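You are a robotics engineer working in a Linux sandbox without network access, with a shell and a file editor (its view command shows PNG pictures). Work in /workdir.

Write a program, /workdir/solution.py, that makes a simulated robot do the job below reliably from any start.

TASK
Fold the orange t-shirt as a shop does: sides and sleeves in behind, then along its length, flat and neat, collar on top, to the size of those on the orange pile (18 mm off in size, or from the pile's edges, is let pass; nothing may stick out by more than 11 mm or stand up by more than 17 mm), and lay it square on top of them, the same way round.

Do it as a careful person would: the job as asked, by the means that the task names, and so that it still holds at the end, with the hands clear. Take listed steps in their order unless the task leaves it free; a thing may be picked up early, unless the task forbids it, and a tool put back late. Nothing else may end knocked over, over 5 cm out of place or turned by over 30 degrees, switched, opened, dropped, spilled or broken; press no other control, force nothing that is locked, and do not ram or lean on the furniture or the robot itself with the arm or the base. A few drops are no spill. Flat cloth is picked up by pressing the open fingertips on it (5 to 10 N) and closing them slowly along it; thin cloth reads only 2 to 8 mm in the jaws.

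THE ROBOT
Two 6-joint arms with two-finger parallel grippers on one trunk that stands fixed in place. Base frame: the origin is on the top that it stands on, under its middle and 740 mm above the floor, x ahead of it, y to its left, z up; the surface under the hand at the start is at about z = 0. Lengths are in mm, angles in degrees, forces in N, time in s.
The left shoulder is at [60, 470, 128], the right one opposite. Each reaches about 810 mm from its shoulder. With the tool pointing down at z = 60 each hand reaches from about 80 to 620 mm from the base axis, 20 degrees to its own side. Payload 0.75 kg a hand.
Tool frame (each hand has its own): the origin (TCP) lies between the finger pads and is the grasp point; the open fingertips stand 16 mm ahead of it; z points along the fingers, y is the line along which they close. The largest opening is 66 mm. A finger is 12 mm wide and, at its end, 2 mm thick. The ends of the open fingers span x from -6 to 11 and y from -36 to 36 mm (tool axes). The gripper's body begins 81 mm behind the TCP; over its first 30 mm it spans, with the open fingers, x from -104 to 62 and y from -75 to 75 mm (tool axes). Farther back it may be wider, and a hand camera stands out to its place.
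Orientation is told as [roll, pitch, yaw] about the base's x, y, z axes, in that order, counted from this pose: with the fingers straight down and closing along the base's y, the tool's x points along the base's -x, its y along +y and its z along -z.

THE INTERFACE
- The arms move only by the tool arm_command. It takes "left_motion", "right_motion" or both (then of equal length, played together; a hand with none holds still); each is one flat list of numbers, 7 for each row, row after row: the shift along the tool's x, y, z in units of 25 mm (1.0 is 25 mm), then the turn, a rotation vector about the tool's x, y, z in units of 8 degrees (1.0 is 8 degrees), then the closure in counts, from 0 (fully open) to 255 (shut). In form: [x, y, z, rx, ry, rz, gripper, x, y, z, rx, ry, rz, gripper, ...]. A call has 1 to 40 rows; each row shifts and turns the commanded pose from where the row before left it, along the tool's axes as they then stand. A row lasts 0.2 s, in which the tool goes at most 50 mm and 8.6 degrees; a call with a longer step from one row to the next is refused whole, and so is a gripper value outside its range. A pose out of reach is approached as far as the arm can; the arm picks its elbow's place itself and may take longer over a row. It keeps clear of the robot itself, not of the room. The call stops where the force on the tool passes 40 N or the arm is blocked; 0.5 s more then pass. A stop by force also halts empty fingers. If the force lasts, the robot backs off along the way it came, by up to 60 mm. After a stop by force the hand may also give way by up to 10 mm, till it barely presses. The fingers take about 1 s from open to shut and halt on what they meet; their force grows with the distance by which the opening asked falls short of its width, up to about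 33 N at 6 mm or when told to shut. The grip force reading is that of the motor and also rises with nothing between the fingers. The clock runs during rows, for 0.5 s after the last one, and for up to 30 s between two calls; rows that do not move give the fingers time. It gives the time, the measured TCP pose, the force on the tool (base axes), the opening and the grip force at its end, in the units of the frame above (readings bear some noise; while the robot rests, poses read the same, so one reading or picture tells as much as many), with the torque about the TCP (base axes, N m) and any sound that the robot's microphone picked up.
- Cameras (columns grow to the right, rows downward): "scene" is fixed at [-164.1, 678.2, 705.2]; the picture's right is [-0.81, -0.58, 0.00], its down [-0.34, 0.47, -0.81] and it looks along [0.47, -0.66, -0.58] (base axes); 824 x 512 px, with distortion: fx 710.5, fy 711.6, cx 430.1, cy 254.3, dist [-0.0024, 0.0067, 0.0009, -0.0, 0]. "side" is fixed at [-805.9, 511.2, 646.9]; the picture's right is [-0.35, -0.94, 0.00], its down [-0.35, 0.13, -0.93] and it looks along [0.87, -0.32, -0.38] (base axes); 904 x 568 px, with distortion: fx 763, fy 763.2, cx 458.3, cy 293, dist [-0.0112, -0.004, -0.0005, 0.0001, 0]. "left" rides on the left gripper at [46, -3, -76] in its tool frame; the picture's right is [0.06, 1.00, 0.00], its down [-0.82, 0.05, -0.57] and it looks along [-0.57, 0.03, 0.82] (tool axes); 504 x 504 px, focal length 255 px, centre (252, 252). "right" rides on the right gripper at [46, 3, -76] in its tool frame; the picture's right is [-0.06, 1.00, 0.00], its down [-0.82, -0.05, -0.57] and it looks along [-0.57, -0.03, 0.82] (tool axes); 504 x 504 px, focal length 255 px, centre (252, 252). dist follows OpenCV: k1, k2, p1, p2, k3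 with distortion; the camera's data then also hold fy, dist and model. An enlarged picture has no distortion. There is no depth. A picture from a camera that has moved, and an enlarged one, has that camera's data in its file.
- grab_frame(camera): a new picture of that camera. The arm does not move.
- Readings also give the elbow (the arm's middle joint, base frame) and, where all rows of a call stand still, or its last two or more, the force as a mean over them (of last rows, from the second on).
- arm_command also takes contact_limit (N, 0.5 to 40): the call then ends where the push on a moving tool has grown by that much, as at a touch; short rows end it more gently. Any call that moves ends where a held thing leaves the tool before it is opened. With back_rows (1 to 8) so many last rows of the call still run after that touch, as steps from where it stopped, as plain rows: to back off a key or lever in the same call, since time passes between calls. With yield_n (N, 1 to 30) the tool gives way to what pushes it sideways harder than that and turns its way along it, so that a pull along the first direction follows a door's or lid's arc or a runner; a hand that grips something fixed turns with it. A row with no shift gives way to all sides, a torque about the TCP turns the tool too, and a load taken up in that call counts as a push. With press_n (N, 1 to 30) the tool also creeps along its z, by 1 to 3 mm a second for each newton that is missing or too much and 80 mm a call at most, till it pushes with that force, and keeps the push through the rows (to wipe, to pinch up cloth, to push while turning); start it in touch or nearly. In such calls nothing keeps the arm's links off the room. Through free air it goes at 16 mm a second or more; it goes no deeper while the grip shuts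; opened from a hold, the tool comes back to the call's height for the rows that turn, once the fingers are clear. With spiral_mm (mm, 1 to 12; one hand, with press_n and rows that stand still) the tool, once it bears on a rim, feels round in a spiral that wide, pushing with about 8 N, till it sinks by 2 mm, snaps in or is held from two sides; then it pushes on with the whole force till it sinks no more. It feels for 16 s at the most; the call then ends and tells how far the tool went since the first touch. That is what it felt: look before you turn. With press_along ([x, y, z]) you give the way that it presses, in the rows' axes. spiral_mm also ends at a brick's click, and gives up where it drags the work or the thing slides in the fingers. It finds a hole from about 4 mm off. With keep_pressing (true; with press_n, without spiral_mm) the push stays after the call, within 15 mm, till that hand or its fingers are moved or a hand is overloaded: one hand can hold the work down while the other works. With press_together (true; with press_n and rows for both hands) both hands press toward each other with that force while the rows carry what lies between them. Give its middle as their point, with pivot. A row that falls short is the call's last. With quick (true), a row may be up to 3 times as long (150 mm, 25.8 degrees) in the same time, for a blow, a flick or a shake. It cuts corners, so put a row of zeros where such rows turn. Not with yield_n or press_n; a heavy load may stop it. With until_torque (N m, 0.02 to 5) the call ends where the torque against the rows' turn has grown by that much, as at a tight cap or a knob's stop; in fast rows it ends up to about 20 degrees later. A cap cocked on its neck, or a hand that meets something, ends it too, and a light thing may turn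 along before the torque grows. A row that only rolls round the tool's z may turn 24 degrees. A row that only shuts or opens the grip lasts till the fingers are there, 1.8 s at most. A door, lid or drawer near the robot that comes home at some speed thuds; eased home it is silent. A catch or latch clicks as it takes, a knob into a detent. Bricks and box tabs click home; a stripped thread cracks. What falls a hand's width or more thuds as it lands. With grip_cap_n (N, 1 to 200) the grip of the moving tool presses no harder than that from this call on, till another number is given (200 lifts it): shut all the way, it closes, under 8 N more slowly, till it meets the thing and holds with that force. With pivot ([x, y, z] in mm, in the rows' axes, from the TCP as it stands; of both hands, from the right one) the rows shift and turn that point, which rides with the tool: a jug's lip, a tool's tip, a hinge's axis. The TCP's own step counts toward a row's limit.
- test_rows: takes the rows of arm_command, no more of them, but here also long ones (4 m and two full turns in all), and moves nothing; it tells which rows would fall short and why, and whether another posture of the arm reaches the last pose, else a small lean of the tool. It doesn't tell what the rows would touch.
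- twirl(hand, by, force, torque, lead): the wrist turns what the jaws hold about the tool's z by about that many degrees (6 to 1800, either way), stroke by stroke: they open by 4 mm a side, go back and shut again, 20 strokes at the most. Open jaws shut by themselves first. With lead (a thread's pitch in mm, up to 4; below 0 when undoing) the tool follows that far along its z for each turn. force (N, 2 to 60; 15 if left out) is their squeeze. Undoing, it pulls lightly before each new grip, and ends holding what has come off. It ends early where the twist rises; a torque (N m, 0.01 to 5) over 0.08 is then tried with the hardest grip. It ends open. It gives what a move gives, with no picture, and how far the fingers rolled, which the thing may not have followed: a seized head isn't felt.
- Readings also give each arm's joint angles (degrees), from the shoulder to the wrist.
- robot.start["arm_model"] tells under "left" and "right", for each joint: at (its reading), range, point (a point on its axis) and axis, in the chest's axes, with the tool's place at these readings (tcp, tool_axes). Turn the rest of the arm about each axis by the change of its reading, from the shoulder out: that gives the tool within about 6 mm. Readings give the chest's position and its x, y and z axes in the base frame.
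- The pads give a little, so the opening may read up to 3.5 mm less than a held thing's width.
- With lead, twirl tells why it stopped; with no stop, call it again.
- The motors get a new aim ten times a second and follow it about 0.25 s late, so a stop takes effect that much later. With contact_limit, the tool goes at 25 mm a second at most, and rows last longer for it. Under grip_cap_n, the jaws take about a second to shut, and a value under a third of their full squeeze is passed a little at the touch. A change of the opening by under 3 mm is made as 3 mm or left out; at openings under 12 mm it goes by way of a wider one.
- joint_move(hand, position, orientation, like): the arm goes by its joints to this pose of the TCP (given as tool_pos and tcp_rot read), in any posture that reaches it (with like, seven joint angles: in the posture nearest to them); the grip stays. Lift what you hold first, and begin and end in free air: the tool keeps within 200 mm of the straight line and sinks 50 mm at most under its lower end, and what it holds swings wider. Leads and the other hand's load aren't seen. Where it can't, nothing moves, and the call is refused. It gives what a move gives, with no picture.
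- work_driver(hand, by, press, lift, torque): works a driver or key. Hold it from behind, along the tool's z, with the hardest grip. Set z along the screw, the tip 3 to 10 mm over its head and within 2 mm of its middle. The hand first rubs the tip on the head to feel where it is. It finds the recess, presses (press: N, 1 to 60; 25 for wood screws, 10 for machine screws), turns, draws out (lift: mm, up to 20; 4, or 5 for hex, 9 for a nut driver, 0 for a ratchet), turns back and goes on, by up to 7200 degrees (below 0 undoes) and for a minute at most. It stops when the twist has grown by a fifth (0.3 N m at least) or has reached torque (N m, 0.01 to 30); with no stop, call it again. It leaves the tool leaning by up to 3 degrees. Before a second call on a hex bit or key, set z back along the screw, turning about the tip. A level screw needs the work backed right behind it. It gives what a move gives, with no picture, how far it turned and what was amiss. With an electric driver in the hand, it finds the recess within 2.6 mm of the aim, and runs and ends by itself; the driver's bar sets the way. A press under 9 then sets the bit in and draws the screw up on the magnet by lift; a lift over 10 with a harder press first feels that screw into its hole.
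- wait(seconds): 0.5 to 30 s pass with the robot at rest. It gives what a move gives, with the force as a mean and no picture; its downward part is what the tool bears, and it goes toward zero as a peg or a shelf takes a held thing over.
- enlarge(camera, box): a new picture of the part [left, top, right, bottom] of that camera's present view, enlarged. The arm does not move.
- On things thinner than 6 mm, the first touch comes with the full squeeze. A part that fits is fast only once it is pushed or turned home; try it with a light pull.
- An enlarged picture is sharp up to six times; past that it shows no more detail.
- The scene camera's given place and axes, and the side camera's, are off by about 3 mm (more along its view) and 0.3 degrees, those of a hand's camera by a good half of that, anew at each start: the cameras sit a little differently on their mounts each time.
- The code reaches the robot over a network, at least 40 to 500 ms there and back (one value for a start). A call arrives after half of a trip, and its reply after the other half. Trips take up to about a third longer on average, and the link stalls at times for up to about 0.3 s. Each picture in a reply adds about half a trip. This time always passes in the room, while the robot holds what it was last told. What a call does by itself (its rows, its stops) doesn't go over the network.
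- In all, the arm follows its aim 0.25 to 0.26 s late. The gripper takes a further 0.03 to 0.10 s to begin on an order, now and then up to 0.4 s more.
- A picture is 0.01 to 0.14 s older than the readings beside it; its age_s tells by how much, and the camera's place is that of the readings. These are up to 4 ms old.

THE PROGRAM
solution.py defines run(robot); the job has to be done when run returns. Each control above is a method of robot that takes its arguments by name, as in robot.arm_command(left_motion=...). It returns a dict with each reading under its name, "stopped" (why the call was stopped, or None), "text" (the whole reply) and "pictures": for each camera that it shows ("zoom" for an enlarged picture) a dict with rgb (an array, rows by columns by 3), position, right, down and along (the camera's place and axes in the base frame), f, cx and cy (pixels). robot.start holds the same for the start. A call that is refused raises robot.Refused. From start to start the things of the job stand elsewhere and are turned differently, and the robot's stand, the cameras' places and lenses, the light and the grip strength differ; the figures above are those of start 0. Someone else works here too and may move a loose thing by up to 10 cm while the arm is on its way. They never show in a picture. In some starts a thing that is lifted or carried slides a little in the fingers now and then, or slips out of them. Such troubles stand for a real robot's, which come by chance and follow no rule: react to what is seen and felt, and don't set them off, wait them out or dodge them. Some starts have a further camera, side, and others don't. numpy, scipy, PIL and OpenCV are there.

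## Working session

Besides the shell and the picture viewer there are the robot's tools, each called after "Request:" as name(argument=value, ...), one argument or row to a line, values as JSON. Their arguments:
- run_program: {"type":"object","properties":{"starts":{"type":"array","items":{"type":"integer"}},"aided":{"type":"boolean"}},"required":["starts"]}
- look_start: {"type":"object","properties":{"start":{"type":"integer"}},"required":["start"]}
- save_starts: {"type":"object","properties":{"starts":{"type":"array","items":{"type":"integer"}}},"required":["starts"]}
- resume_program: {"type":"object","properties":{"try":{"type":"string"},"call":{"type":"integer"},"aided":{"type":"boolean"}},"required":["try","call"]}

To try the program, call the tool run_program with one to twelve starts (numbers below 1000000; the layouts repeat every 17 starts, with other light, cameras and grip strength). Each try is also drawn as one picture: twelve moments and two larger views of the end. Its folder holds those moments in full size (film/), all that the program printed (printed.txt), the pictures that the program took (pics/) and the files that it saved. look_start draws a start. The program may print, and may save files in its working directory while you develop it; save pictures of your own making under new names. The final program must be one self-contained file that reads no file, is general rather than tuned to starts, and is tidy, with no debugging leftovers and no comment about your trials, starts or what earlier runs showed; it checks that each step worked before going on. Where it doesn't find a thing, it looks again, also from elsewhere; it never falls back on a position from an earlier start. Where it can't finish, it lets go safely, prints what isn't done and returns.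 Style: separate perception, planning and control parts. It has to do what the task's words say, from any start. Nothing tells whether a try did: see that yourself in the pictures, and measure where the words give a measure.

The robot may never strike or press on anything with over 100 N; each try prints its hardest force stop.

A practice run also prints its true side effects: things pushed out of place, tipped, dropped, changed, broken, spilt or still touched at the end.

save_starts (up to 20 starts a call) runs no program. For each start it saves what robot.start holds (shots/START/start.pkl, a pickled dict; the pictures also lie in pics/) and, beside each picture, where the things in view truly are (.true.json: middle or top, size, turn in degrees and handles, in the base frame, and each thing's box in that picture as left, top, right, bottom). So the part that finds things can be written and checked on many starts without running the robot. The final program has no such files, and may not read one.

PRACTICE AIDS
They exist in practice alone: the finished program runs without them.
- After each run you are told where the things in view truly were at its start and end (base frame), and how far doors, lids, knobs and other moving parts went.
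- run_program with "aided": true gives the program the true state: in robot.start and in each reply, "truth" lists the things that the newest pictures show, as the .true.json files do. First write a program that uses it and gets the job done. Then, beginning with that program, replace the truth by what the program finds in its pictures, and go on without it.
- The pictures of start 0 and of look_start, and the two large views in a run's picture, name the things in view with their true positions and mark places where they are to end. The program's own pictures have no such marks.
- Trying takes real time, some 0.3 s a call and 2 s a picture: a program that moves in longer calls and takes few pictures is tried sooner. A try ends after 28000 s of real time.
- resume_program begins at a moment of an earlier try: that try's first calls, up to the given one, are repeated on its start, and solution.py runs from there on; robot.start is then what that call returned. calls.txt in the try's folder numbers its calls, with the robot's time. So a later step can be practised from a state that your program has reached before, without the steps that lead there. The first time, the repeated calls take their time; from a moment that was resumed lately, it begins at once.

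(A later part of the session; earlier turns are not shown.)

```bash
cd /workdir; cat src/55_site.py src/57_moves.py
```

```text
# =============================================================================
# Planning: where to lay the cloth
# =============================================================================

MIDDLE = np.array([330.0, 0.0])              # of the table that both hands reach
RELAYING = 3.0                               # the cost of moving the shirt in its first fold
HANGING_LENGTH = 555.0                       # of the shirt from one corner


class Reach:
    """How hard a place is for a hand: about the lean in degrees that it takes at the table, over 60 if it's too far."""
    HEIGHTS = np.arange(10.0, 611.0, 120.0)
    CLOSING_STEP = 15.0

    def __init__(self):
        self.grid = Grid((-200.0, -700.0), (900.0, 700.0), 20.0)
        self.strain = np.array([self._layer(z) for z in self.HEIGHTS])
        self.pinching = np.array([self._pinch_layer(closing) for closing in np.arange(0.0, 180.0, self.CLOSING_STEP)])

    def _pinch_layer(self, closing):
        lean, spin = (part.ravel() for part in np.meshgrid(np.arange(-52.5, 53.0, 7.5), [closing - 90.0, closing + 90.0]))
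        points, cost = at_height(self.grid.points(), 0.0), np.full(self.grid.shape, np.inf)
        near = (norm(points - SHOULDER["left"]) < 800) & (points[..., 0] > 0)
        cost[near] = pinch_cost("left", points[near][:, None], spin, lean).min(1)
        return np.minimum(cost, 60.0 + 0.3 * ndimage.distance_transform_edt(np.isinf(cost)) * self.grid.step)

    def pinch(self, hand, points, closing, leeway):
        """The cost of pinches at these points that close along these bearings, give or take `leeway`."""
        column, row = np.moveaxis(self.grid.to_pixels(points[..., :2] * [1, SIDE[hand]]), -1, 0)
        costs = []
        for off in np.arange(-leeway, leeway + 1.0, self.CLOSING_STEP):
            layer = np.round(SIDE[hand] * (closing + off) / self.CLOSING_STEP) % len(self.pinching)
            costs.append(ndimage.map_coordinates(self.pinching, [layer, row, column], order=1, mode="nearest") + (off / 30.0) ** 2)
        return np.min(costs, 0)

    def _layer(self, z):
        tips = at_height(self.grid.points(), z)
        outward = bearing(tips - SHOULDER["left"])
        most = np.interp(z, [10.0, 250.0, 450.0], [60.0, 95.0, 115.0])
        strain = np.full(self.grid.shape, np.nan)
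        for lean, aside in itertools.product(np.linspace(0.0, most, 13), (0, -35, 35, -70, 70, 180)):
            todo = np.isnan(strain) & (norm(tips - SHOULDER["left"]) < 830)
            axes = leaned(heading(outward[todo] + aside) * lean, outward[todo])
            tcp = tips[todo] - TIP * axes[..., 2]
            able = joint_slack(inverse("left", tcp, axes) * [1, 1, 1, 1, 1, 0]) > 1.5
            able[able] = clearance(tcp[able], axes[able]) > 6
            strain[todo] = np.where(able, lean * 60.0 / most, np.nan)
        beyond = ndimage.distance_transform_edt(np.isnan(strain)) * self.grid.step
        return np.where(np.isnan(strain), 58.0 + 0.5 * beyond, strain)

    def __call__(self, hand, points):
        column, row = np.moveaxis(self.grid.to_pixels(points[..., :2] * [1, SIDE[hand]]), -1, 0)
        level = (points[..., 2] - self.HEIGHTS[0]) / (self.HEIGHTS[1] - self.HEIGHTS[0])
        return ndimage.map_coordinates(self.strain, [level, row, column], order=1, mode="nearest")


def crossed_arms(line):
    """A cost for the bearing from the right hand to the left one."""
    return (np.maximum(np.abs(wrap(line - 90.0)) - 70.0, 0) / 15.0) ** 2


class Placements:
    """Many ways to lay a frame on the table, to be costed all at once."""

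    def __init__(self, reach, centres, angles):
        self.reach = reach
        self.centre, self.angle = np.repeat(centres, len(angles), 0), np.tile(angles, len(centres))
        self.ahead = heading(self.angle)

    def points(self, local):
        """Points given as (along, across, height), for every placement."""
        along, across, height = np.asarray(local, float).T
        flat = self.centre[:, None] + along[:, None] * self.ahead[:, None] + across[:, None] * left_of(self.ahead)[:, None]
        return at_height(flat, height)

    def best(self, cost):
        index = cost.argmin()
        return shirt_frame(self.centre[index], self.angle[index]), cost[index]

    def distance(self, frame):
        return norm(self.centre - frame.centre) + 200.0 * norm(self.ahead - frame.ahead)

    def strain(self, hand, local):
        """The cost of reaching all of these points."""
        need = self.reach(hand, self.points(local)).max(1)
        return (need / 40.0) ** 4 + (np.maximum(need - 52.0, 0) / 3.0) ** 2

    def crossing(self, hand, grips):
        """The cost of crossed arms when `hand` has the first of two grips."""
        return crossed_arms(self.angle + bearing(SIDE[hand] * (grips[0] - grips[1])))

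    def drawing(self, hand, grips, way, depth, floor=0.0):
        """The cost of drawing out cloth along `way` that `hand` holds at the first grip, the other hand at the second."""
        return self.crossing(hand, grips) + sum(
            self.strain(who, [(*(grip - way * part * depth), floor + 20 + part * depth) for part in (0, 0.5, 1)]) / 2
            for who, grip in zip((hand, OTHER[hand]), grips))


PUSH_GAP = 30.0                              # the fingers come down so far from what they are to push
PUSH_LEANS = np.arange(4.0, 53.0, 6.0)       # the fingers point at the pile's foot, which keeps the hand off its top
HARD_PUSH = 6.0                              # the cost of a posture that is too strained to push with


def foot_contact(pile, ways):
    """How the open fingers push the pile these ways without turning it: flat on a side, or with a corner between them.

    Returns the middle between their leading edges, from the pile's middle, and the direction in which they face.
    """
    local = ways @ pile.axes().T
    signs, slope = np.where(local < 0, -1.0, 1.0), bearing(np.abs(local))[..., None]
    facing = np.select([slope < 28.0, slope > 57.0], [np.array([1.0, 0.0]), np.array([0.0, 1.0])], unit([1.0, 1.0]))
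    on_side = -np.abs(local) / np.max(np.abs(local) / (PILE_SIZE / 2), -1, keepdims=True).clip(1e-9)
    touch = np.where(facing.min(-1, keepdims=True) > 0, FULL_OPENING / 2 * facing - PILE_SIZE / 2, on_side)
    return touch * signs @ pile.axes(), facing * signs @ pile.axes()


def pushing_postures(hand, flip, edges, facing):
    """For fingers whose leading edges are at these places: the fingertips, the spins, and the cost of each lean.

    With a `flip` of -1 the hand is turned half round.
    """
    tips = edges - at_height((8.5 - 2.5 * flip) * facing, 0.0)
    spins = np.broadcast_to(bearing(facing) + 90.0 * (1 - flip), len(tips))
    leans, spread = np.meshgrid(PUSH_LEANS, spins)
    costs = pinch_cost(hand, tips[:, None], spread, flip * leans)
    return tips, spins, costs - (leans / 25.0) ** 2 + ((leans - 22.0) / 20.0) ** 2


def pushing_costs(pile, starts, goal):
    """How hard it is to push the pile straight from these places to the goal."""
    shifts = goal - starts
    touch, facing = foot_contact(pile, unit(shifts))
    costs = [[pushing_postures(hand, flip, at_height(starts + touch + run, 0.0), facing)[2].min(1) for hand in HANDS for flip in (1, -1)]
             for run in (-PUSH_GAP * facing, shifts / 3, 2 * shifts / 3, shifts)]
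    return np.minimum(np.min(costs, 1), 10 * HARD_PUSH).mean(0) * (norm(shifts) > 14.0)


class Site:
    """The free part of the table, and the best places on it for each job."""

    def __init__(self, table, pile, reach):
        self.table, self.pile, self.reach = table, pile, reach
        self.grid = Grid((-400.0, -800.0), (1100.0, 800.0), 10.0)
        points = self.grid.points()
        self.to_edge = depth_inside(table, points)
        self.to_stand = np.min([norm(points) - 48.0] + [norm(points - SHOULDER[hand][:2]) - 110.0 for hand in HANDS], 0)
        self.to_things = np.minimum(self.to_stand, -depth_inside(pile.corners(), points))
        self.placements = Placements(reach, np.mgrid[130:620:16.0, -320:321:16.0].reshape(2, -1).T, np.arange(0.0, 360.0, 7.5))
        self.on_left = "left" if pile.ahead[0] > 0 else "right"      # the hand that has the shirt's left over the pile

    def above(self, place, gap):
        """The point this far above whatever lies at a place."""
        on_pile = depth_inside(self.pile.corners(30.0), place) > 0
        return at_height(place, gap + on_pile * (PILE_HEIGHT + 6.0))

    def room_for(self, centres):
        """The room that the pile would have at these places, from the robot's stand and the table's edge."""
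        rim = centres[..., None, :] + self.pile.covering(25.0) - self.pile.centre
        return np.minimum(self.grid.sample(self.to_stand, rim) - 22.0, self.grid.sample(self.to_edge, rim) - 10.0).min(-1)

    def crowding(self, points, from_things, from_edge):
        """A cost for points that are nearer than this to things or to the table's edge."""
        near = np.maximum(from_things - self.grid.sample(self.to_things, points), 0).max(-1)
        over = np.maximum(from_edge - self.grid.sample(self.to_edge, points), 0).max(-1)
        return (near / 15.0) ** 2 + (over / 15.0) ** 2

    def cloth_cost(self, along=(-np.inf, np.inf), across=(-np.inf, np.inf), from_things=18.0):
        """The cost of crowding the part of the flat shirt that lies within these limits."""
        cloth = np.vstack([PATTERN.points[::10], PATTERN_POLYGON, 0.7 * PATTERN.points[::16], 0.3 * PATTERN.points[::48]])
        cloth = np.clip(cloth, *np.array([along, across]).T)
        return self.crowding(self.placements.points(at_height(cloth, 0.0)), from_things, -5.0)

    @cache
    def taking_cost(self, hold, hand):
        """How ill each placement suits this hold, with `hand` at its first grip."""
        cost = self.placements.crossing(hand, hold.grips)
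        for who, grip in zip((hand, OTHER[hand]), hold.grips):
            points = self.placements.points([at_height(grip, 0.0)])
            cost = cost + self.reach.pinch(who, points[:, 0], self.placements.angle + hold.closing, hold.leeway)
            cost = cost + self.crowding(points, 45.0, 35.0)
        return cost

    @cache
    def laying_cost(self, hold, hand):
        """How ill each placement suits laying the shirt there by this hold, and the steps that follow."""
        cost = self.placements.drawing(hand, hold.grips, hold.way, hold.depth + 20.0)
        if hold is BY_SLEEVES:
            onward = [self.taking_cost(BY_HEM, who) for who in HANDS]
            return cost + self.cloth_cost(along=(-np.inf, 150.0)) + np.min(onward, 0)
        if hold is BY_HEM:
            onward = [self.taking_cost(side, who) + np.minimum(self.tucking_cost(side, who), self.for_first_fold(side, who)[1])
                      for side in BY_SIDE.values() for who in HANDS]
            return cost + 1.5 * self.cloth_cost(across=(-235.0, 235.0)) + np.min(onward, 0)
        return cost + self.finishing_cost(hold)

    @cache
    def tucking_cost(self, hold, hand):
        """The cost of folding the first side in where the shirt lies."""
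        return self.placements.drawing(hand, hold.grips, hold.way, FLAP_DEPTH) + self.finishing_cost(hold)

    @cache
    def finishing_cost(self, first):
        """How ill each placement suits the steps after the fold that this hold makes."""
        side = int(first.way[1])
        second = BY_SIDE[-side]
        tucking = [self.taking_cost(second, hand) + self.placements.drawing(hand, second.grips, second.way, FLAP_DEPTH) for hand in HANDS]
        across = sorted((side * PACKET_WIDTH / 2, -side * 235.0))
        return 2.0 * self.cloth_cost(across=across) + np.min(tucking, 0) + self.strip_cost()

    @cache
    def strip_cost(self):
        """How ill each placement suits the last fold, with the pile moved beside it."""
        places = self.placements
        cost = self.taking_cost(BY_WAIST, self.on_left) + 2.0 * self.cloth_cost(across=(-PACKET_WIDTH / 2, PACKET_WIDTH / 2))
        cost = cost + places.drawing(self.on_left, BY_WAIST.grips, BY_WAIST.way / 2, BY_WAIST.depth)
        cost = cost + (wrap(places.angle - bearing(self.pile.ahead)) / 60.0) ** 2
        good = np.argsort(cost)[:2500]
        strips = Box(places.centre[good, None], places.ahead[good, None], SHIRT_LENGTH + 20.0, PACKET_WIDTH + 20.0)
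        staging = np.full(len(cost), 200.0)
        staging[good] = self.staging_costs(strips).min(1)
        return cost + staging

    def suits_waist(self, strip):
        """Whether both hands can pinch the waist of a strip that comes to lie about here."""
        for shift, turned in itertools.product(20.0 * heading([0.0, 90.0, 180.0, 270.0]), (-4.0, 4.0)):
            grasp = Grasp(BY_WAIST, at_height(strip.point(*BY_WAIST.grips.T) + shift, 0.0), bearing(strip.ahead) + turned, True)
            if not any(cost < 30.0 for cost, _ in pinch_pairs(grasp.pinches(self.on_left), self.pile)):
                return False
        return True

    @cache
    def for_first_fold(self, hold, hand):
        """The best place to lay the shirt by a side, of those where its waist can be pinched later, and its cost."""
        cost = self.laying_cost(hold, hand)
        for _ in range(25):
            goal, least = self.placements.best(cost)
            if self.suits_waist(goal):
                return goal, least + RELAYING
            cost = cost + IMPOSSIBLE * (self.placements.distance(goal) < 35.0)
        return goal, IMPOSSIBLE

    @cache
    def stagings(self):
        """The best places for the pile to have the shirt laid on it with both hands: middles and costs."""
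        pile = self.pile
        shifts = np.mgrid[-420:421:15.0, -420:421:15.0].reshape(2, -1).T
        places = Placements(self.reach, pile.point(*shifts.T), [bearing(pile.ahead)])
        grips = pair(WAIST_ALLOWANCE - PACKET_LENGTH / 2, BY_WAIST.grips[0, 1])
        cost = 2.0 * places.drawing(self.on_left, grips, BY_WAIST.way, BY_WAIST.depth + 30.0, PILE_HEIGHT)
        cost += norm(shifts) / 150.0 + 2.5 * (norm(shifts) > 0)
        room = np.min([self.room_for(pile.centre + part * (places.centre - pile.centre)) for part in (0.4, 0.7, 1.0)], 0)
        cost += (np.minimum(room - min(self.room_for(pile.centre), 0.0), 0.0) / 4.0) ** 2
        best = np.argsort(cost)[:400]
        return places.centre[best], cost[best] + pushing_costs(pile, places.centre[best], pile.centre)

    def staging_costs(self, strip):
        """The costs of those places when the pile has to get there past a strip."""
        centres, cost = self.stagings()
        room = np.min([strip.gap(replace(self.pile, centre=centres + part * (self.pile.centre - centres))) for part in (0, 0.3, 0.6)], 0)
        return cost + (np.maximum(20.0 - room, 0) / 6.0) ** 2

    def stagings_beside(self, strip, count=5):
        """The pile at the best of those places that differ, the best first."""
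        centres, cost = self.stagings()[0], self.staging_costs(strip)
        for _ in range(count):
            best = centres[cost.argmin()]
            yield replace(self.pile, centre=best)
            cost = cost + IMPOSSIBLE * (norm(centres - best) < 40.0)

    def grasp_cost(self, grasp, hand):
        cost = sum(pinch.cost(who, self.pile) for who, pinch in grasp.pinches(hand).items())
        return cost + crossed_arms(bearing(SIDE[hand] * (grasp.points[0] - grasp.points[1]))) + self.crowding(grasp.points, 25.0, 15.0)

    def for_shaking_out(self, span, depth=350.0):
        """Where to lay cloth held at two far corners: their middle and the way to draw it."""
        places, half = self.placements, span / 2
        cloth = [(0, across, 0) for across in np.linspace(-half, half, 7)]
        cloth += [(-part * depth, across * half, 0) for part in (0.35, 0.7, 1.0) for across in np.linspace(-1, 1, 5) * (1.05 - 0.45 * part)]
        cost = self.crowding(places.points(cloth), 15.0, -20.0) / 1.5 + self.crowding(places.points(at_height(pair(0.0, half), 0.0)), 55.0, 10.0)
        cost += self.crowding(places.points([(-0.85 * depth, across, 0) for across in (-170, 0, 170)]), 40.0, 35.0) / 2
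        cost += np.min([places.strain(hand, [(-10, half, 10), (-300, 130, 10)]) + places.strain(OTHER[hand], [(-10, -half, 10), (-300, -130, 10)])
                        + places.drawing(hand, pair(0.0, half), np.array([1.0, 0.0]), depth) for hand in HANDS], 0)
        return places.best(cost)[0]

    def for_drawing_out(self, hand):
        """Where to draw out cloth that hangs from one hand: the place of its tail and the way to go."""
        places, run = self.placements, HANGING_LENGTH
        cost = places.strain(hand, [(0, 0, run + 30), (run / 2, 0, run / 2 + 50), (run, 0, 80)]) / 2
        cost += places.strain(OTHER[hand], [(-20, 0, 10), (60, 60, 10), (60, -60, 10), (140, 0, 10)]) * 3
        cost += self.crowding(places.points([(along, 0, 0) for along in (0, 80, 160)]), 110.0, 100.0) / 6
        cost += self.crowding(places.points([(along, 0, 0) for along in np.linspace(200, run, 5)]), 50.0, 60.0) / 40
        cost += 2.0 * (1 - SIDE[hand] * places.ahead[:, 1]) ** 2
        return places.best(cost)[0]


# =============================================================================
# Planning: whole moves
# =============================================================================

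PUSH_HEIGHT = 9.0


def plan_drawing_out(hand, tip, posture, line, pile):
    """The path on which one hand lifts the cloth till it hangs free and draws it out along a line."""
    end = at_height(line.point(HANGING_LENGTH, 0.0), 75.0)
    routes, _ = laying_routes({hand: tip}, {hand: end}, line.ahead, HANGING_LENGTH, run_up=0.0)
    turns = ease(np.linspace(0, 1.6, len(routes[hand]))) * wrap(bearing(end - SHOULDER[hand]) - posture[1]) * 0.7
    return plan_carry(routes, {hand: posture}, turns, pile)[0]


def plan_shaking_out(starts, span, frame, site):
    """The paths on which both hands lift the cloth, taut between them, and lay it out in a frame."""
    tips, postures = ({hand: start[k] for hand, start in starts.items()} for k in (0, 1))
    across = left_of(frame.ahead) * np.sign(frame.ahead[0]) * (span / 2 + TAUT)
    ends = {hand: site.above(frame.centre + SIDE[hand] * across, 10.0) for hand in HANDS}
    routes, turns = laying_routes(tips, ends, frame.ahead, 360.0, 25.0)
    return plan_carry(routes, postures, turns, site.pile)[0]


def plan_lay(grasp, hand, middle, ahead, pile, floor=0.0, peels=(None,)):
    """Paths that take the shirt up and draw it out till the hands are either side of `middle`; None if the arms can't."""
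    hold, axes = grasp.hold, np.array([ahead, left_of(ahead)])
    span, line = norm(grasp.points[0] - grasp.points[1]), hold.grips[0] - hold.grips[1]
    slack = np.clip(norm(line) - span, 0.0, 16.0) if hold is BY_HEM else 0.0
    arm = unit(line) @ axes * ((span + slack) / 2 + (TAUT / 2 if hold is BY_WAIST else TAUT))
    ends = {who: at_height(middle + way * arm, floor + hold.touch.height) for who, way in ((hand, 1), (OTHER[hand], -1))}
    for run_up, peel in itertools.product((hold.run_up, 15.0), peels):
        routes, turns = laying_routes(grasp.tips(hand), ends, hold.way @ axes, hold.depth, run_up, floor, peel)
        paths, cost = plan_pinch_and_carry(grasp.pinches(hand), routes, turns, pile)
        trace("lay plan", run_up, cost, turns[-1])
        if cost < AWKWARD:
            return paths
    return None


def plan_lay_in_frame(grasp, hand, goal, pile):
    return plan_lay(grasp, hand, goal.point(*grasp.hold.grips.mean(0) - 6.0 * grasp.hold.way), goal.ahead, pile)


def plan_tuck(grasp, hand, strip, pile):
    """Paths that fold a side in where the shirt lies; None if the arms can't."""
    routes = tucking_routes(grasp.tips(hand), grasp.hold.way @ strip.axes(), grasp.hold.touch.height)
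    paths, cost = plan_pinch_and_carry(grasp.pinches(hand), routes, 0.0, pile)
    trace("tuck plan", cost)
    return paths if cost < AWKWARD else None


def plan_stacking(grasp, hand, strip, pile):
    """Paths that lift the strip by its waist and lay it, doubled, on the pile; None if the arms can't."""
    middle = pile.point(WAIST_ALLOWANCE - PACKET_LENGTH / 2, 0.0)
    peels = [part * BY_WAIST.depth * strip.ahead for part in (0.8, 0.4, 0.0)]
    return plan_lay(grasp, hand, middle, pile.ahead, pile, PILE_HEIGHT, peels)


def sliding_path(tips, spins, leans):
    axes = leaned(heading(spins) * leans[:, None], spins)
    return Path(tips - TIP * axes[..., 2], axes)


def plan_drag(pile, goal, height, count=13):
    """The hand and the path that slide the pile to the goal under the open fingertips; None if there is no way."""
    shift, leans, best = goal.centre - pile.centre, np.arange(-45.0, 46.0, 3.75), (np.inf,)
    for hand, grip, spin in itertools.product(HANDS, np.mgrid[-70:71:35.0, -60:61:30.0].reshape(2, -1).T, np.arange(0.0, 360.0, 22.5)):
        tips = at_height(np.linspace(0.0, shift, count) + pile.point(*grip), height)
        costs = pinch_cost(hand, tips[:, None], np.full((count, len(leans)), spin), np.tile(leans, (count, 1)))
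        lead = grip @ pile.axes() - 25.0 * unit(shift)
        cost = costs.min(1).max() + (dot(lead, unit(shift)) / 50.0) ** 2 + (dot(lead, left_of(unit(shift))) / 25.0) ** 2
        if cost < best[0]:
            lean = ndimage.gaussian_filter1d(leans[costs.argmin(1)], 1.0, mode="nearest")
            best = cost, hand, sliding_path(tips, np.full(count, spin), lean)
    trace("drag plan", best[0], pile.local(goal.centre))
    return best[1:] or None


def sweeps(edges, facing):
    """Ways for the fingers' leading edges to pass through as many of these places as can be: count, cost, hand and path."""
    for hand, flip in itertools.product(HANDS, (1, -1)):
        tips, spins, costs = pushing_postures(hand, flip, edges, facing)
        count = np.cumprod(costs.min(1) < HARD_PUSH).sum()
        if count > 3:
            leans = flip * ndimage.gaussian_filter1d(PUSH_LEANS[costs[:count].argmin(1)], 1.5, mode="nearest")
            yield count, costs[:count].min(1).max(), hand, sliding_path(tips[:count], spins[:count], leans)


def plan_push(site, pile, goal):
    """The hand and the path of the push that brings the pile nearest to the goal, and its shift; None if none helps."""
    wanted = goal.centre - pile.centre
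    best = np.inf, None
    for way in heading(bearing(wanted) + np.arange(-60.0, 61.0, 15.0)):
        touch, facing = foot_contact(pile, way)
        shifts = np.linspace(0.0, way @ wanted, 16)[:, None] * way
        if site.room_for(pile.centre + shifts).min() > min(site.room_for(np.array([pile.centre, goal.centre])).min(), 0.0) - 12.0:
            edges = at_height(pile.centre + touch + np.vstack([-PUSH_GAP * facing, shifts]), PUSH_HEIGHT)
            for count, cost, hand, path in sweeps(edges, facing):
                shift = shifts[count - 2]
                total = norm(wanted - shift) + 2.0 * cost + 3.0 * pushing_costs(pile, pile.centre + shift[None], goal.centre)[0]
                if total < best[0] and norm(wanted - shift) < norm(wanted) - 6.0:
                    best = total, (hand, path, shift)
    trace("push plan", pile.local(goal.centre), best[0], *([best[1][0], best[1][2] @ pile.axes().T] if best[1] else []))
    return best[1]


def home_between(found, now):
    """Where a pile that has shifted since it was found is to end: between both places, unless someone has put it well aside."""
    back = found.centre - now.centre
    return replace(now, centre=now.centre + back / 2) if norm(back) < 60.0 else now
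```

```bash
cd /workdir; cat src/70_rig.py src/75_skills.py
```

```text
# =============================================================================
# Control
# =============================================================================

OPEN, SHUT = 0, 255
JOINT_FRICTION = 3.2                         # N; it shows as an upward force on a hand that moves down


def closure_for(opening):
    return int(round(255 * (1 - opening / FULL_OPENING)))


def stepped(pose, row):
    tcp, axes = pose
    return tcp + axes @ row[:3], axes @ from_rotvec(row[3:6])


class Rig:
    """The two arms and the cameras, in true (calibrated) coordinates."""

    def __init__(self, robot):
        self.robot = robot
        self.reading = robot.start
        self.calibration = Calibration(robot.start)
        self.aim = {hand: read_pose(robot.start, hand) for hand in HANDS}
        self.closure = {hand: closure_for(min(self.gap(hand), FULL_OPENING)) for hand in HANDS}

    def gap(self, hand):
        return self.reading[hand + "_finger_gap"]

    def pressure(self, hand):
        """The force with which a hand that has come down presses on what is under it."""
        return self.reading[hand + "_wrist_force"][2] - JOINT_FRICTION

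    def joints(self, hand):
        return inverse(hand, *read_pose(self.reading, hand)) + self.calibration.joint_offsets(hand)

    def pose(self, hand):
        return forward(hand, self.joints(hand))

    def target(self, hand):
        """The pose that the hand was last told to take."""
        return forward(hand, inverse(hand, *self.aim[hand]) + self.calibration.joint_offsets(hand))

    def tip(self, hand):
        tcp, axes = self.pose(hand)
        return tcp + TIP * axes[:, 2]

    def look(self, camera):
        return View(camera, self.robot.grab_frame(camera=camera)["pictures"][camera], self.calibration)

    def zoom(self, camera, box):
        reply = self.robot.enlarge(camera=camera, box=[int(edge) for edge in box])
        return View(camera, reply["pictures"]["zoom"], self.calibration)

    def send(self, rows, **options):
        """Play rows (shift, turn and closure for each hand); returns how many were played before the call ended."""
        motions = {hand + "_motion": np.round(np.asarray(part, float) / [25, 25, 25, 8, 8, 8, 1], 5).ravel().tolist()
                   for hand, part in rows.items()}
        try:
            self.reading = self.robot.arm_command(**motions, **options)
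        except self.robot.Refused as refusal:
            self.reading = self.robot.wait(seconds=0.5)
            self.aim.update({hand: read_pose(self.reading, hand) for hand in rows})
            raise Trouble("the robot refused a move") from refusal
        aims = {hand: list(itertools.accumulate(part, stepped, initial=self.aim[hand])) for hand, part in rows.items()}
        stopped = self.reading["stopped"]
        ends = [int(row) for row in re.findall(r"(?:stopped in|as the arm can:) row (\d+)", self.reading["text"])]
        played = min(ends + [len(part) for part in rows.values() if not (stopped and ends)],
                     key=lambda row: sum(norm(aims[hand][row][0] - read_pose(self.reading, hand)[0]) for hand in rows))
        for hand, part in rows.items():
            self.closure[hand] = int(part[played - 1][6])
            rebased = stopped or "press_n" in options or hand + " hand out of reach" in self.reading["text"]
            self.aim[hand] = read_pose(self.reading, hand) if rebased else aims[hand][played]
        if stopped and "held thing" not in stopped:
            raise Trouble("the arms were stopped on their way")
        return played

    def follow(self, paths, speed=45.0, turning=8.0, closure=None, rest=0, **options):
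        """Move the hands together along their paths, at most `speed` mm and `turning` degrees a row."""
        count = max(len(path.tcp) for path in paths.values())
        paths = {hand: path.stretched(count) for hand, path in paths.items()}
        effort = np.max([path.effort(speed, turning) for path in paths.values()], 0)
        effort = np.r_[0.0, np.cumsum(effort + 1e-6)]
        steps = np.ones(int(np.ceil(effort[-1] + 0.8 * (effort[-1] > 1.2))))
        steps[[0, -1]] = 0.6
        index = np.r_[np.interp(np.cumsum(steps) / steps.sum() * effort[-1], effort, np.arange(count)), [count - 1.0] * rest]
        while len(index):
            rows = {}
            for hand, path in paths.items():
                told = self._as_told(hand, path.at(index[:40]))
                rows[hand] = np.column_stack([told, np.full(len(told), (closure or {}).get(hand, self.closure[hand]))])
            longest = max(max(norm(part[:, :3]).max() / 50.0, norm(part[:, 3:6]).max() / 8.6) for part in rows.values())
            index = index[self.send(rows, **options, **({"quick": True} if longest > 0.995 else {})):]

    def _as_told(self, hand, path):
        """The steps, in the tool's own axes, that make the true hand pass through these poses."""
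        joints = nearest_joints(hand, path.tcp, path.axes) - self.calibration.joint_offsets(hand)
        joints = nearest_joints(hand, *forward(hand, joints))
        told = straight_path(self.aim[hand]) + Path(*forward(hand, joints))
        before = np.swapaxes(told.axes[:-1], 1, 2)
        return np.column_stack([np.einsum("nij,nj->ni", before, np.diff(told.tcp, axis=0)),
                                to_rotvec(before @ told.axes[1:])])

    def travel(self, goals, closure=None, rest=0):
        """Move empty hands through the air to these poses, one after the other if they would meet."""
        paths = {hand: free_path(hand, self.target(hand), goal, floor=130.0) for hand, goal in goals.items()}
        turns = [list(paths)]
        if len(paths) == 2:
            spheres = {hand: arm_spheres(hand, path.tcp, path.axes) for hand, path in paths.items()}
            if arms_gap(*spheres.values())[3:-3].min() < 5.0:
                first = max(paths, key=lambda hand: min(arms_gap(spheres[hand], spheres[OTHER[hand]][0]).min(),
                                                        arms_gap(spheres[hand][-1], spheres[OTHER[hand]]).min()))
                turns = [[first], [OTHER[first]]]
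        for hands in turns:
            self.follow({hand: paths[hand] for hand in hands}, speed=70.0, turning=16.0, closure=closure, rest=rest)

    def shift(self, shifts, **options):
        """Move the hands by these vectors without turning them."""
        paths = {}
        for hand, vector in shifts.items():
            tcp, axes = self.target(hand)
            paths[hand] = straight_path((tcp, axes), (tcp + vector, axes))
        self.follow(paths, **options)

    def fingers(self, closures, rows=4):
        """Open or shut the fingers over so many rows, in which the hands all but stand still."""
        steps = np.outer((-1.0) ** np.arange(rows + 1), [0.0, 0.0, 0.6, 0.0, 0.0, 0.0])
        share = np.minimum(np.arange(1, rows + 2) / rows, 1.0)
        ramps = {hand: np.column_stack([steps, np.round(self.closure[hand] + share * (goal - self.closure[hand]))])
                 for hand, goal in closures.items()}
        if self.send(ramps) < rows:
            self.send({hand: np.r_[np.zeros(6), goal][None] for hand, goal in closures.items()})


class Handler:
    """What the hands can do with cloth: look at it, pinch it, carry it and let it go."""
    HOVER = 24.0

    def __init__(self, rig):
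        self.rig = rig
        self.lookouts = Lookouts(rig.calibration)
        self.holding = set()

    def look_at(self, points, rounds=1, hands=HANDS, used=None):
        """Pictures of these points, from places that differ."""
        rig, seen, views = self.rig, np.zeros(len(points)), []
        used = {hand: [] for hand in hands} if used is None else used
        for _ in range(rounds):
            goals = {}
            for hand in hands:
                joints, seen = self.lookouts.choose(hand, points, seen, rig.joints(hand), used[hand])
                used[hand].append(joints)
                goals[hand] = forward(hand, joints)
            with suppress(Trouble):
                rig.travel(goals, closure={hand: OPEN for hand in hands}, rest=1)
            views += [rig.look(hand) for hand in hands]
        return views

    def start_of(self, hand):
        """A hand's fingertips, and its tilt and spin, from which its next path begins."""
        tcp, axes = self.rig.target(hand)
        return tcp + TIP * axes[:, 2], tilt_and_spin(axes)

    def aim_error(self, hand, pose):
        return pose[0] + TIP * pose[1][:, 2] - self.rig.tip(hand)

    def press(self, poses, opening, force):
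        """Set the open fingertips down on the cloth in these poses, and press with this force."""
        rig = self.rig
        goals = {hand: (tcp + 60.0 * UP, axes) for hand, (tcp, axes) in poses.items()}
        for hand in set(HANDS) - set(poses) - self.holding:
            goals[hand] = parked(hand)
        rig.travel(goals, closure={hand: closure_for(opening) for hand in poses})
        rig.follow({hand: straight_path(rig.target(hand), (tcp + self.HOVER * UP, axes)) for hand, (tcp, axes) in poses.items()},
                   speed=25.0)
        rig.shift({hand: self.aim_error(hand, pose) + pressing_offset(hand, *pose, force) for hand, pose in poses.items()}, speed=12.0)
        for _ in range(3):
            excess = {hand: rig.pressure(hand) - force for hand in poses}
            amends = {hand: np.clip(excess[hand], -8.0, 12.0) * compliance(hand, poses[hand][0]) * UP
                      for hand in poses if not -2.5 < excess[hand] < 6.0}
            if not amends:
                break
            rig.shift(amends, speed=12.0, rest=1)
        return {hand: rig.pressure(hand) for hand in poses}

    def drag(self, hand, path):
        """Slide the pile along under the open fingertips."""
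        self.press({hand: (path.tcp[0], path.axes[0])}, FULL_OPENING, 11.0)
        depth = self.rig.target(hand)[0][2] - path.tcp[0, 2]
        self.rig.follow({hand: Path(path.tcp + depth * UP, path.axes)}, speed=24.0, turning=6.0, press_n=8.0)
        trace("dragged", self.aim_error(hand, (path.tcp[-1], path.axes[-1])), self.rig.pressure(hand))
        self.rig.shift({hand: 60.0 * UP}, speed=25.0)

    def push(self, hand, path):
        """Come down at the start of a level path, sweep along it with the open fingers, back off and rise."""
        rig, start = self.rig, (path.tcp[0], path.axes[0])
        rig.travel({hand: (at_height(start[0], 140.0), start[1]), OTHER[hand]: parked(OTHER[hand])}, closure={hand: OPEN})
        rig.follow({hand: straight_path(rig.target(hand), (start[0] + 6.0 * UP, start[1]))}, speed=25.0)
        error = self.aim_error(hand, start) + 6.0 * UP
        rig.follow({hand: straight_path(rig.target(hand)) + Path(path.tcp + error, path.axes)}, speed=22.0, turning=6.0)
        trace("pushed", error, self.aim_error(hand, (path.tcp[-1], path.axes[-1])), tilt_and_spin(path.axes[-1])[0], rig.pressure(hand))
        tcp, axes = rig.target(hand)
        back = tcp + 22.0 * unit((path.tcp[0] - path.tcp[1]) * [1, 1, 0]) + 8.0 * UP
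        rig.follow({hand: straight_path((tcp, axes), (back, axes), (at_height(back, 140.0), axes))}, speed=25.0)

    def pinch(self, poses, touch=Touch()):
        """Pinch up the cloth in these poses; raises Trouble if a hand stays empty."""
        force = self.press(poses, touch.opening, touch.force)
        self.holding |= set(poses)
        self.rig.fingers({hand: SHUT for hand in poses}, touch.rows)
        trace("pinched", *[x for h in poses for x in (h, self.aim_error(h, poses[h]), self.rig.gap(h), tilt_and_spin(poses[h][1])[0], force[h])])
        self.check_hold()

    def empty(self):
        """The hands that should hold cloth and don't."""
        return sorted(hand for hand in self.holding if self.rig.gap(hand) < 0.8)

    def check_hold(self):
        if self.empty():
            raise Trouble("the %s hand holds no cloth" % self.empty()[0])

    def carry(self, paths, speed):
        self.rig.follow(paths, speed=speed)
        self.check_hold()

    def lay(self, paths, hold, frame):
        """Pinch the cloth at the start of these paths, carry it along them and let it go at their end, in this frame."""
        self.pinch({hand: (path.tcp[0], path.axes[0]) for hand, path in paths.items()}, hold.touch)
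        self.carry(paths, hold.speed)
        if hold not in (BY_SLEEVES, BY_HEM):
            self.rig.shift({hand: self.aim_error(hand, (path.tcp[-1], path.axes[-1])) for hand, path in paths.items()}, speed=10.0, rest=1)
        trace("placed", *[x for h, p in paths.items() for x in (h, self.rig.tip(h), self.aim_error(h, (p.tcp[-1], p.axes[-1])), tilt_and_spin(p.axes[-1])[0], self.rig.pressure(h))])
        self.let_go(list(paths), hold.touch.release, hold.touch.stroke * hold.way @ frame.axes())

    def let_go(self, hands, opening=Touch.release, stroke=np.zeros(2)):
        """Open the fingers, draw them off the cloth along a vector, and rise."""
        self.rig.fingers({hand: closure_for(opening) for hand in hands}, rows=3)
        self.holding -= set(hands)
        paths = {}
        for hand in hands:
            tip, (tilt, spin) = self.start_of(hand)
            route = tip + at_height(np.outer([0.0, 0.5, 1.0, 1.0, 1.0], stroke), np.array([0.0, 1.0, 3.0, 35.0, 70.0]))
            paths[hand] = carry_path(hand, route, spin, tilt, None, wish=tilt)[0]
        self.rig.follow(paths, speed=25.0)

    def put_down(self):
        """Lower whatever the hands still hold towards the middle of the table, let it go, and lift them clear."""
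        for hand in sorted(HANDS, key=lambda hand: (hand in self.holding, self.rig.gap(hand))):
            tip, (tilt, spin) = self.start_of(hand)
            with suppress(Trouble):
                if hand in self.holding and hand not in self.empty() and tip[2] > 110.0:
                    route = np.linspace(tip, at_height(MIDDLE + [0.0, SIDE[hand] * 110.0], 85.0), 15)
                    self.rig.follow({hand: carry_path(hand, route, spin, tilt, None)[0]}, speed=35.0)
            with suppress(Trouble):
                if hand in self.holding or tip[2] < 110.0:
                    self.let_go([hand])
                if tip[2] > 110.0:
                    self.rig.travel({hand: parked(hand)})
        self.holding.clear()


def compliance(hand, place):
    """By how many mm the soft arm gives for each newton with which it presses on this place."""
    return (norm((place - SHOULDER[hand])[:2]) / 570.0) ** 2


def pressing_offset(hand, tcp, axes, force):
    """Where to aim from a place on the table so that the soft arm, which slides outward, presses on that place."""
    lean = np.sqrt(max(1 - axes[2, 2] ** 2, 0.0))
    touch = 1.6 + lean * (11.0 if axes[2, 0] < 0 else 6.0)
    return at_height(-0.3 * force * unit((tcp - SHOULDER[hand])[:2]), touch - force * compliance(hand, tcp))


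def parked(hand):
    """A pose on the hand's own side, out of the other one's way."""
    return np.array([330.0, SIDE[hand] * 450.0, 260.0]), TOOL_DOWN
```

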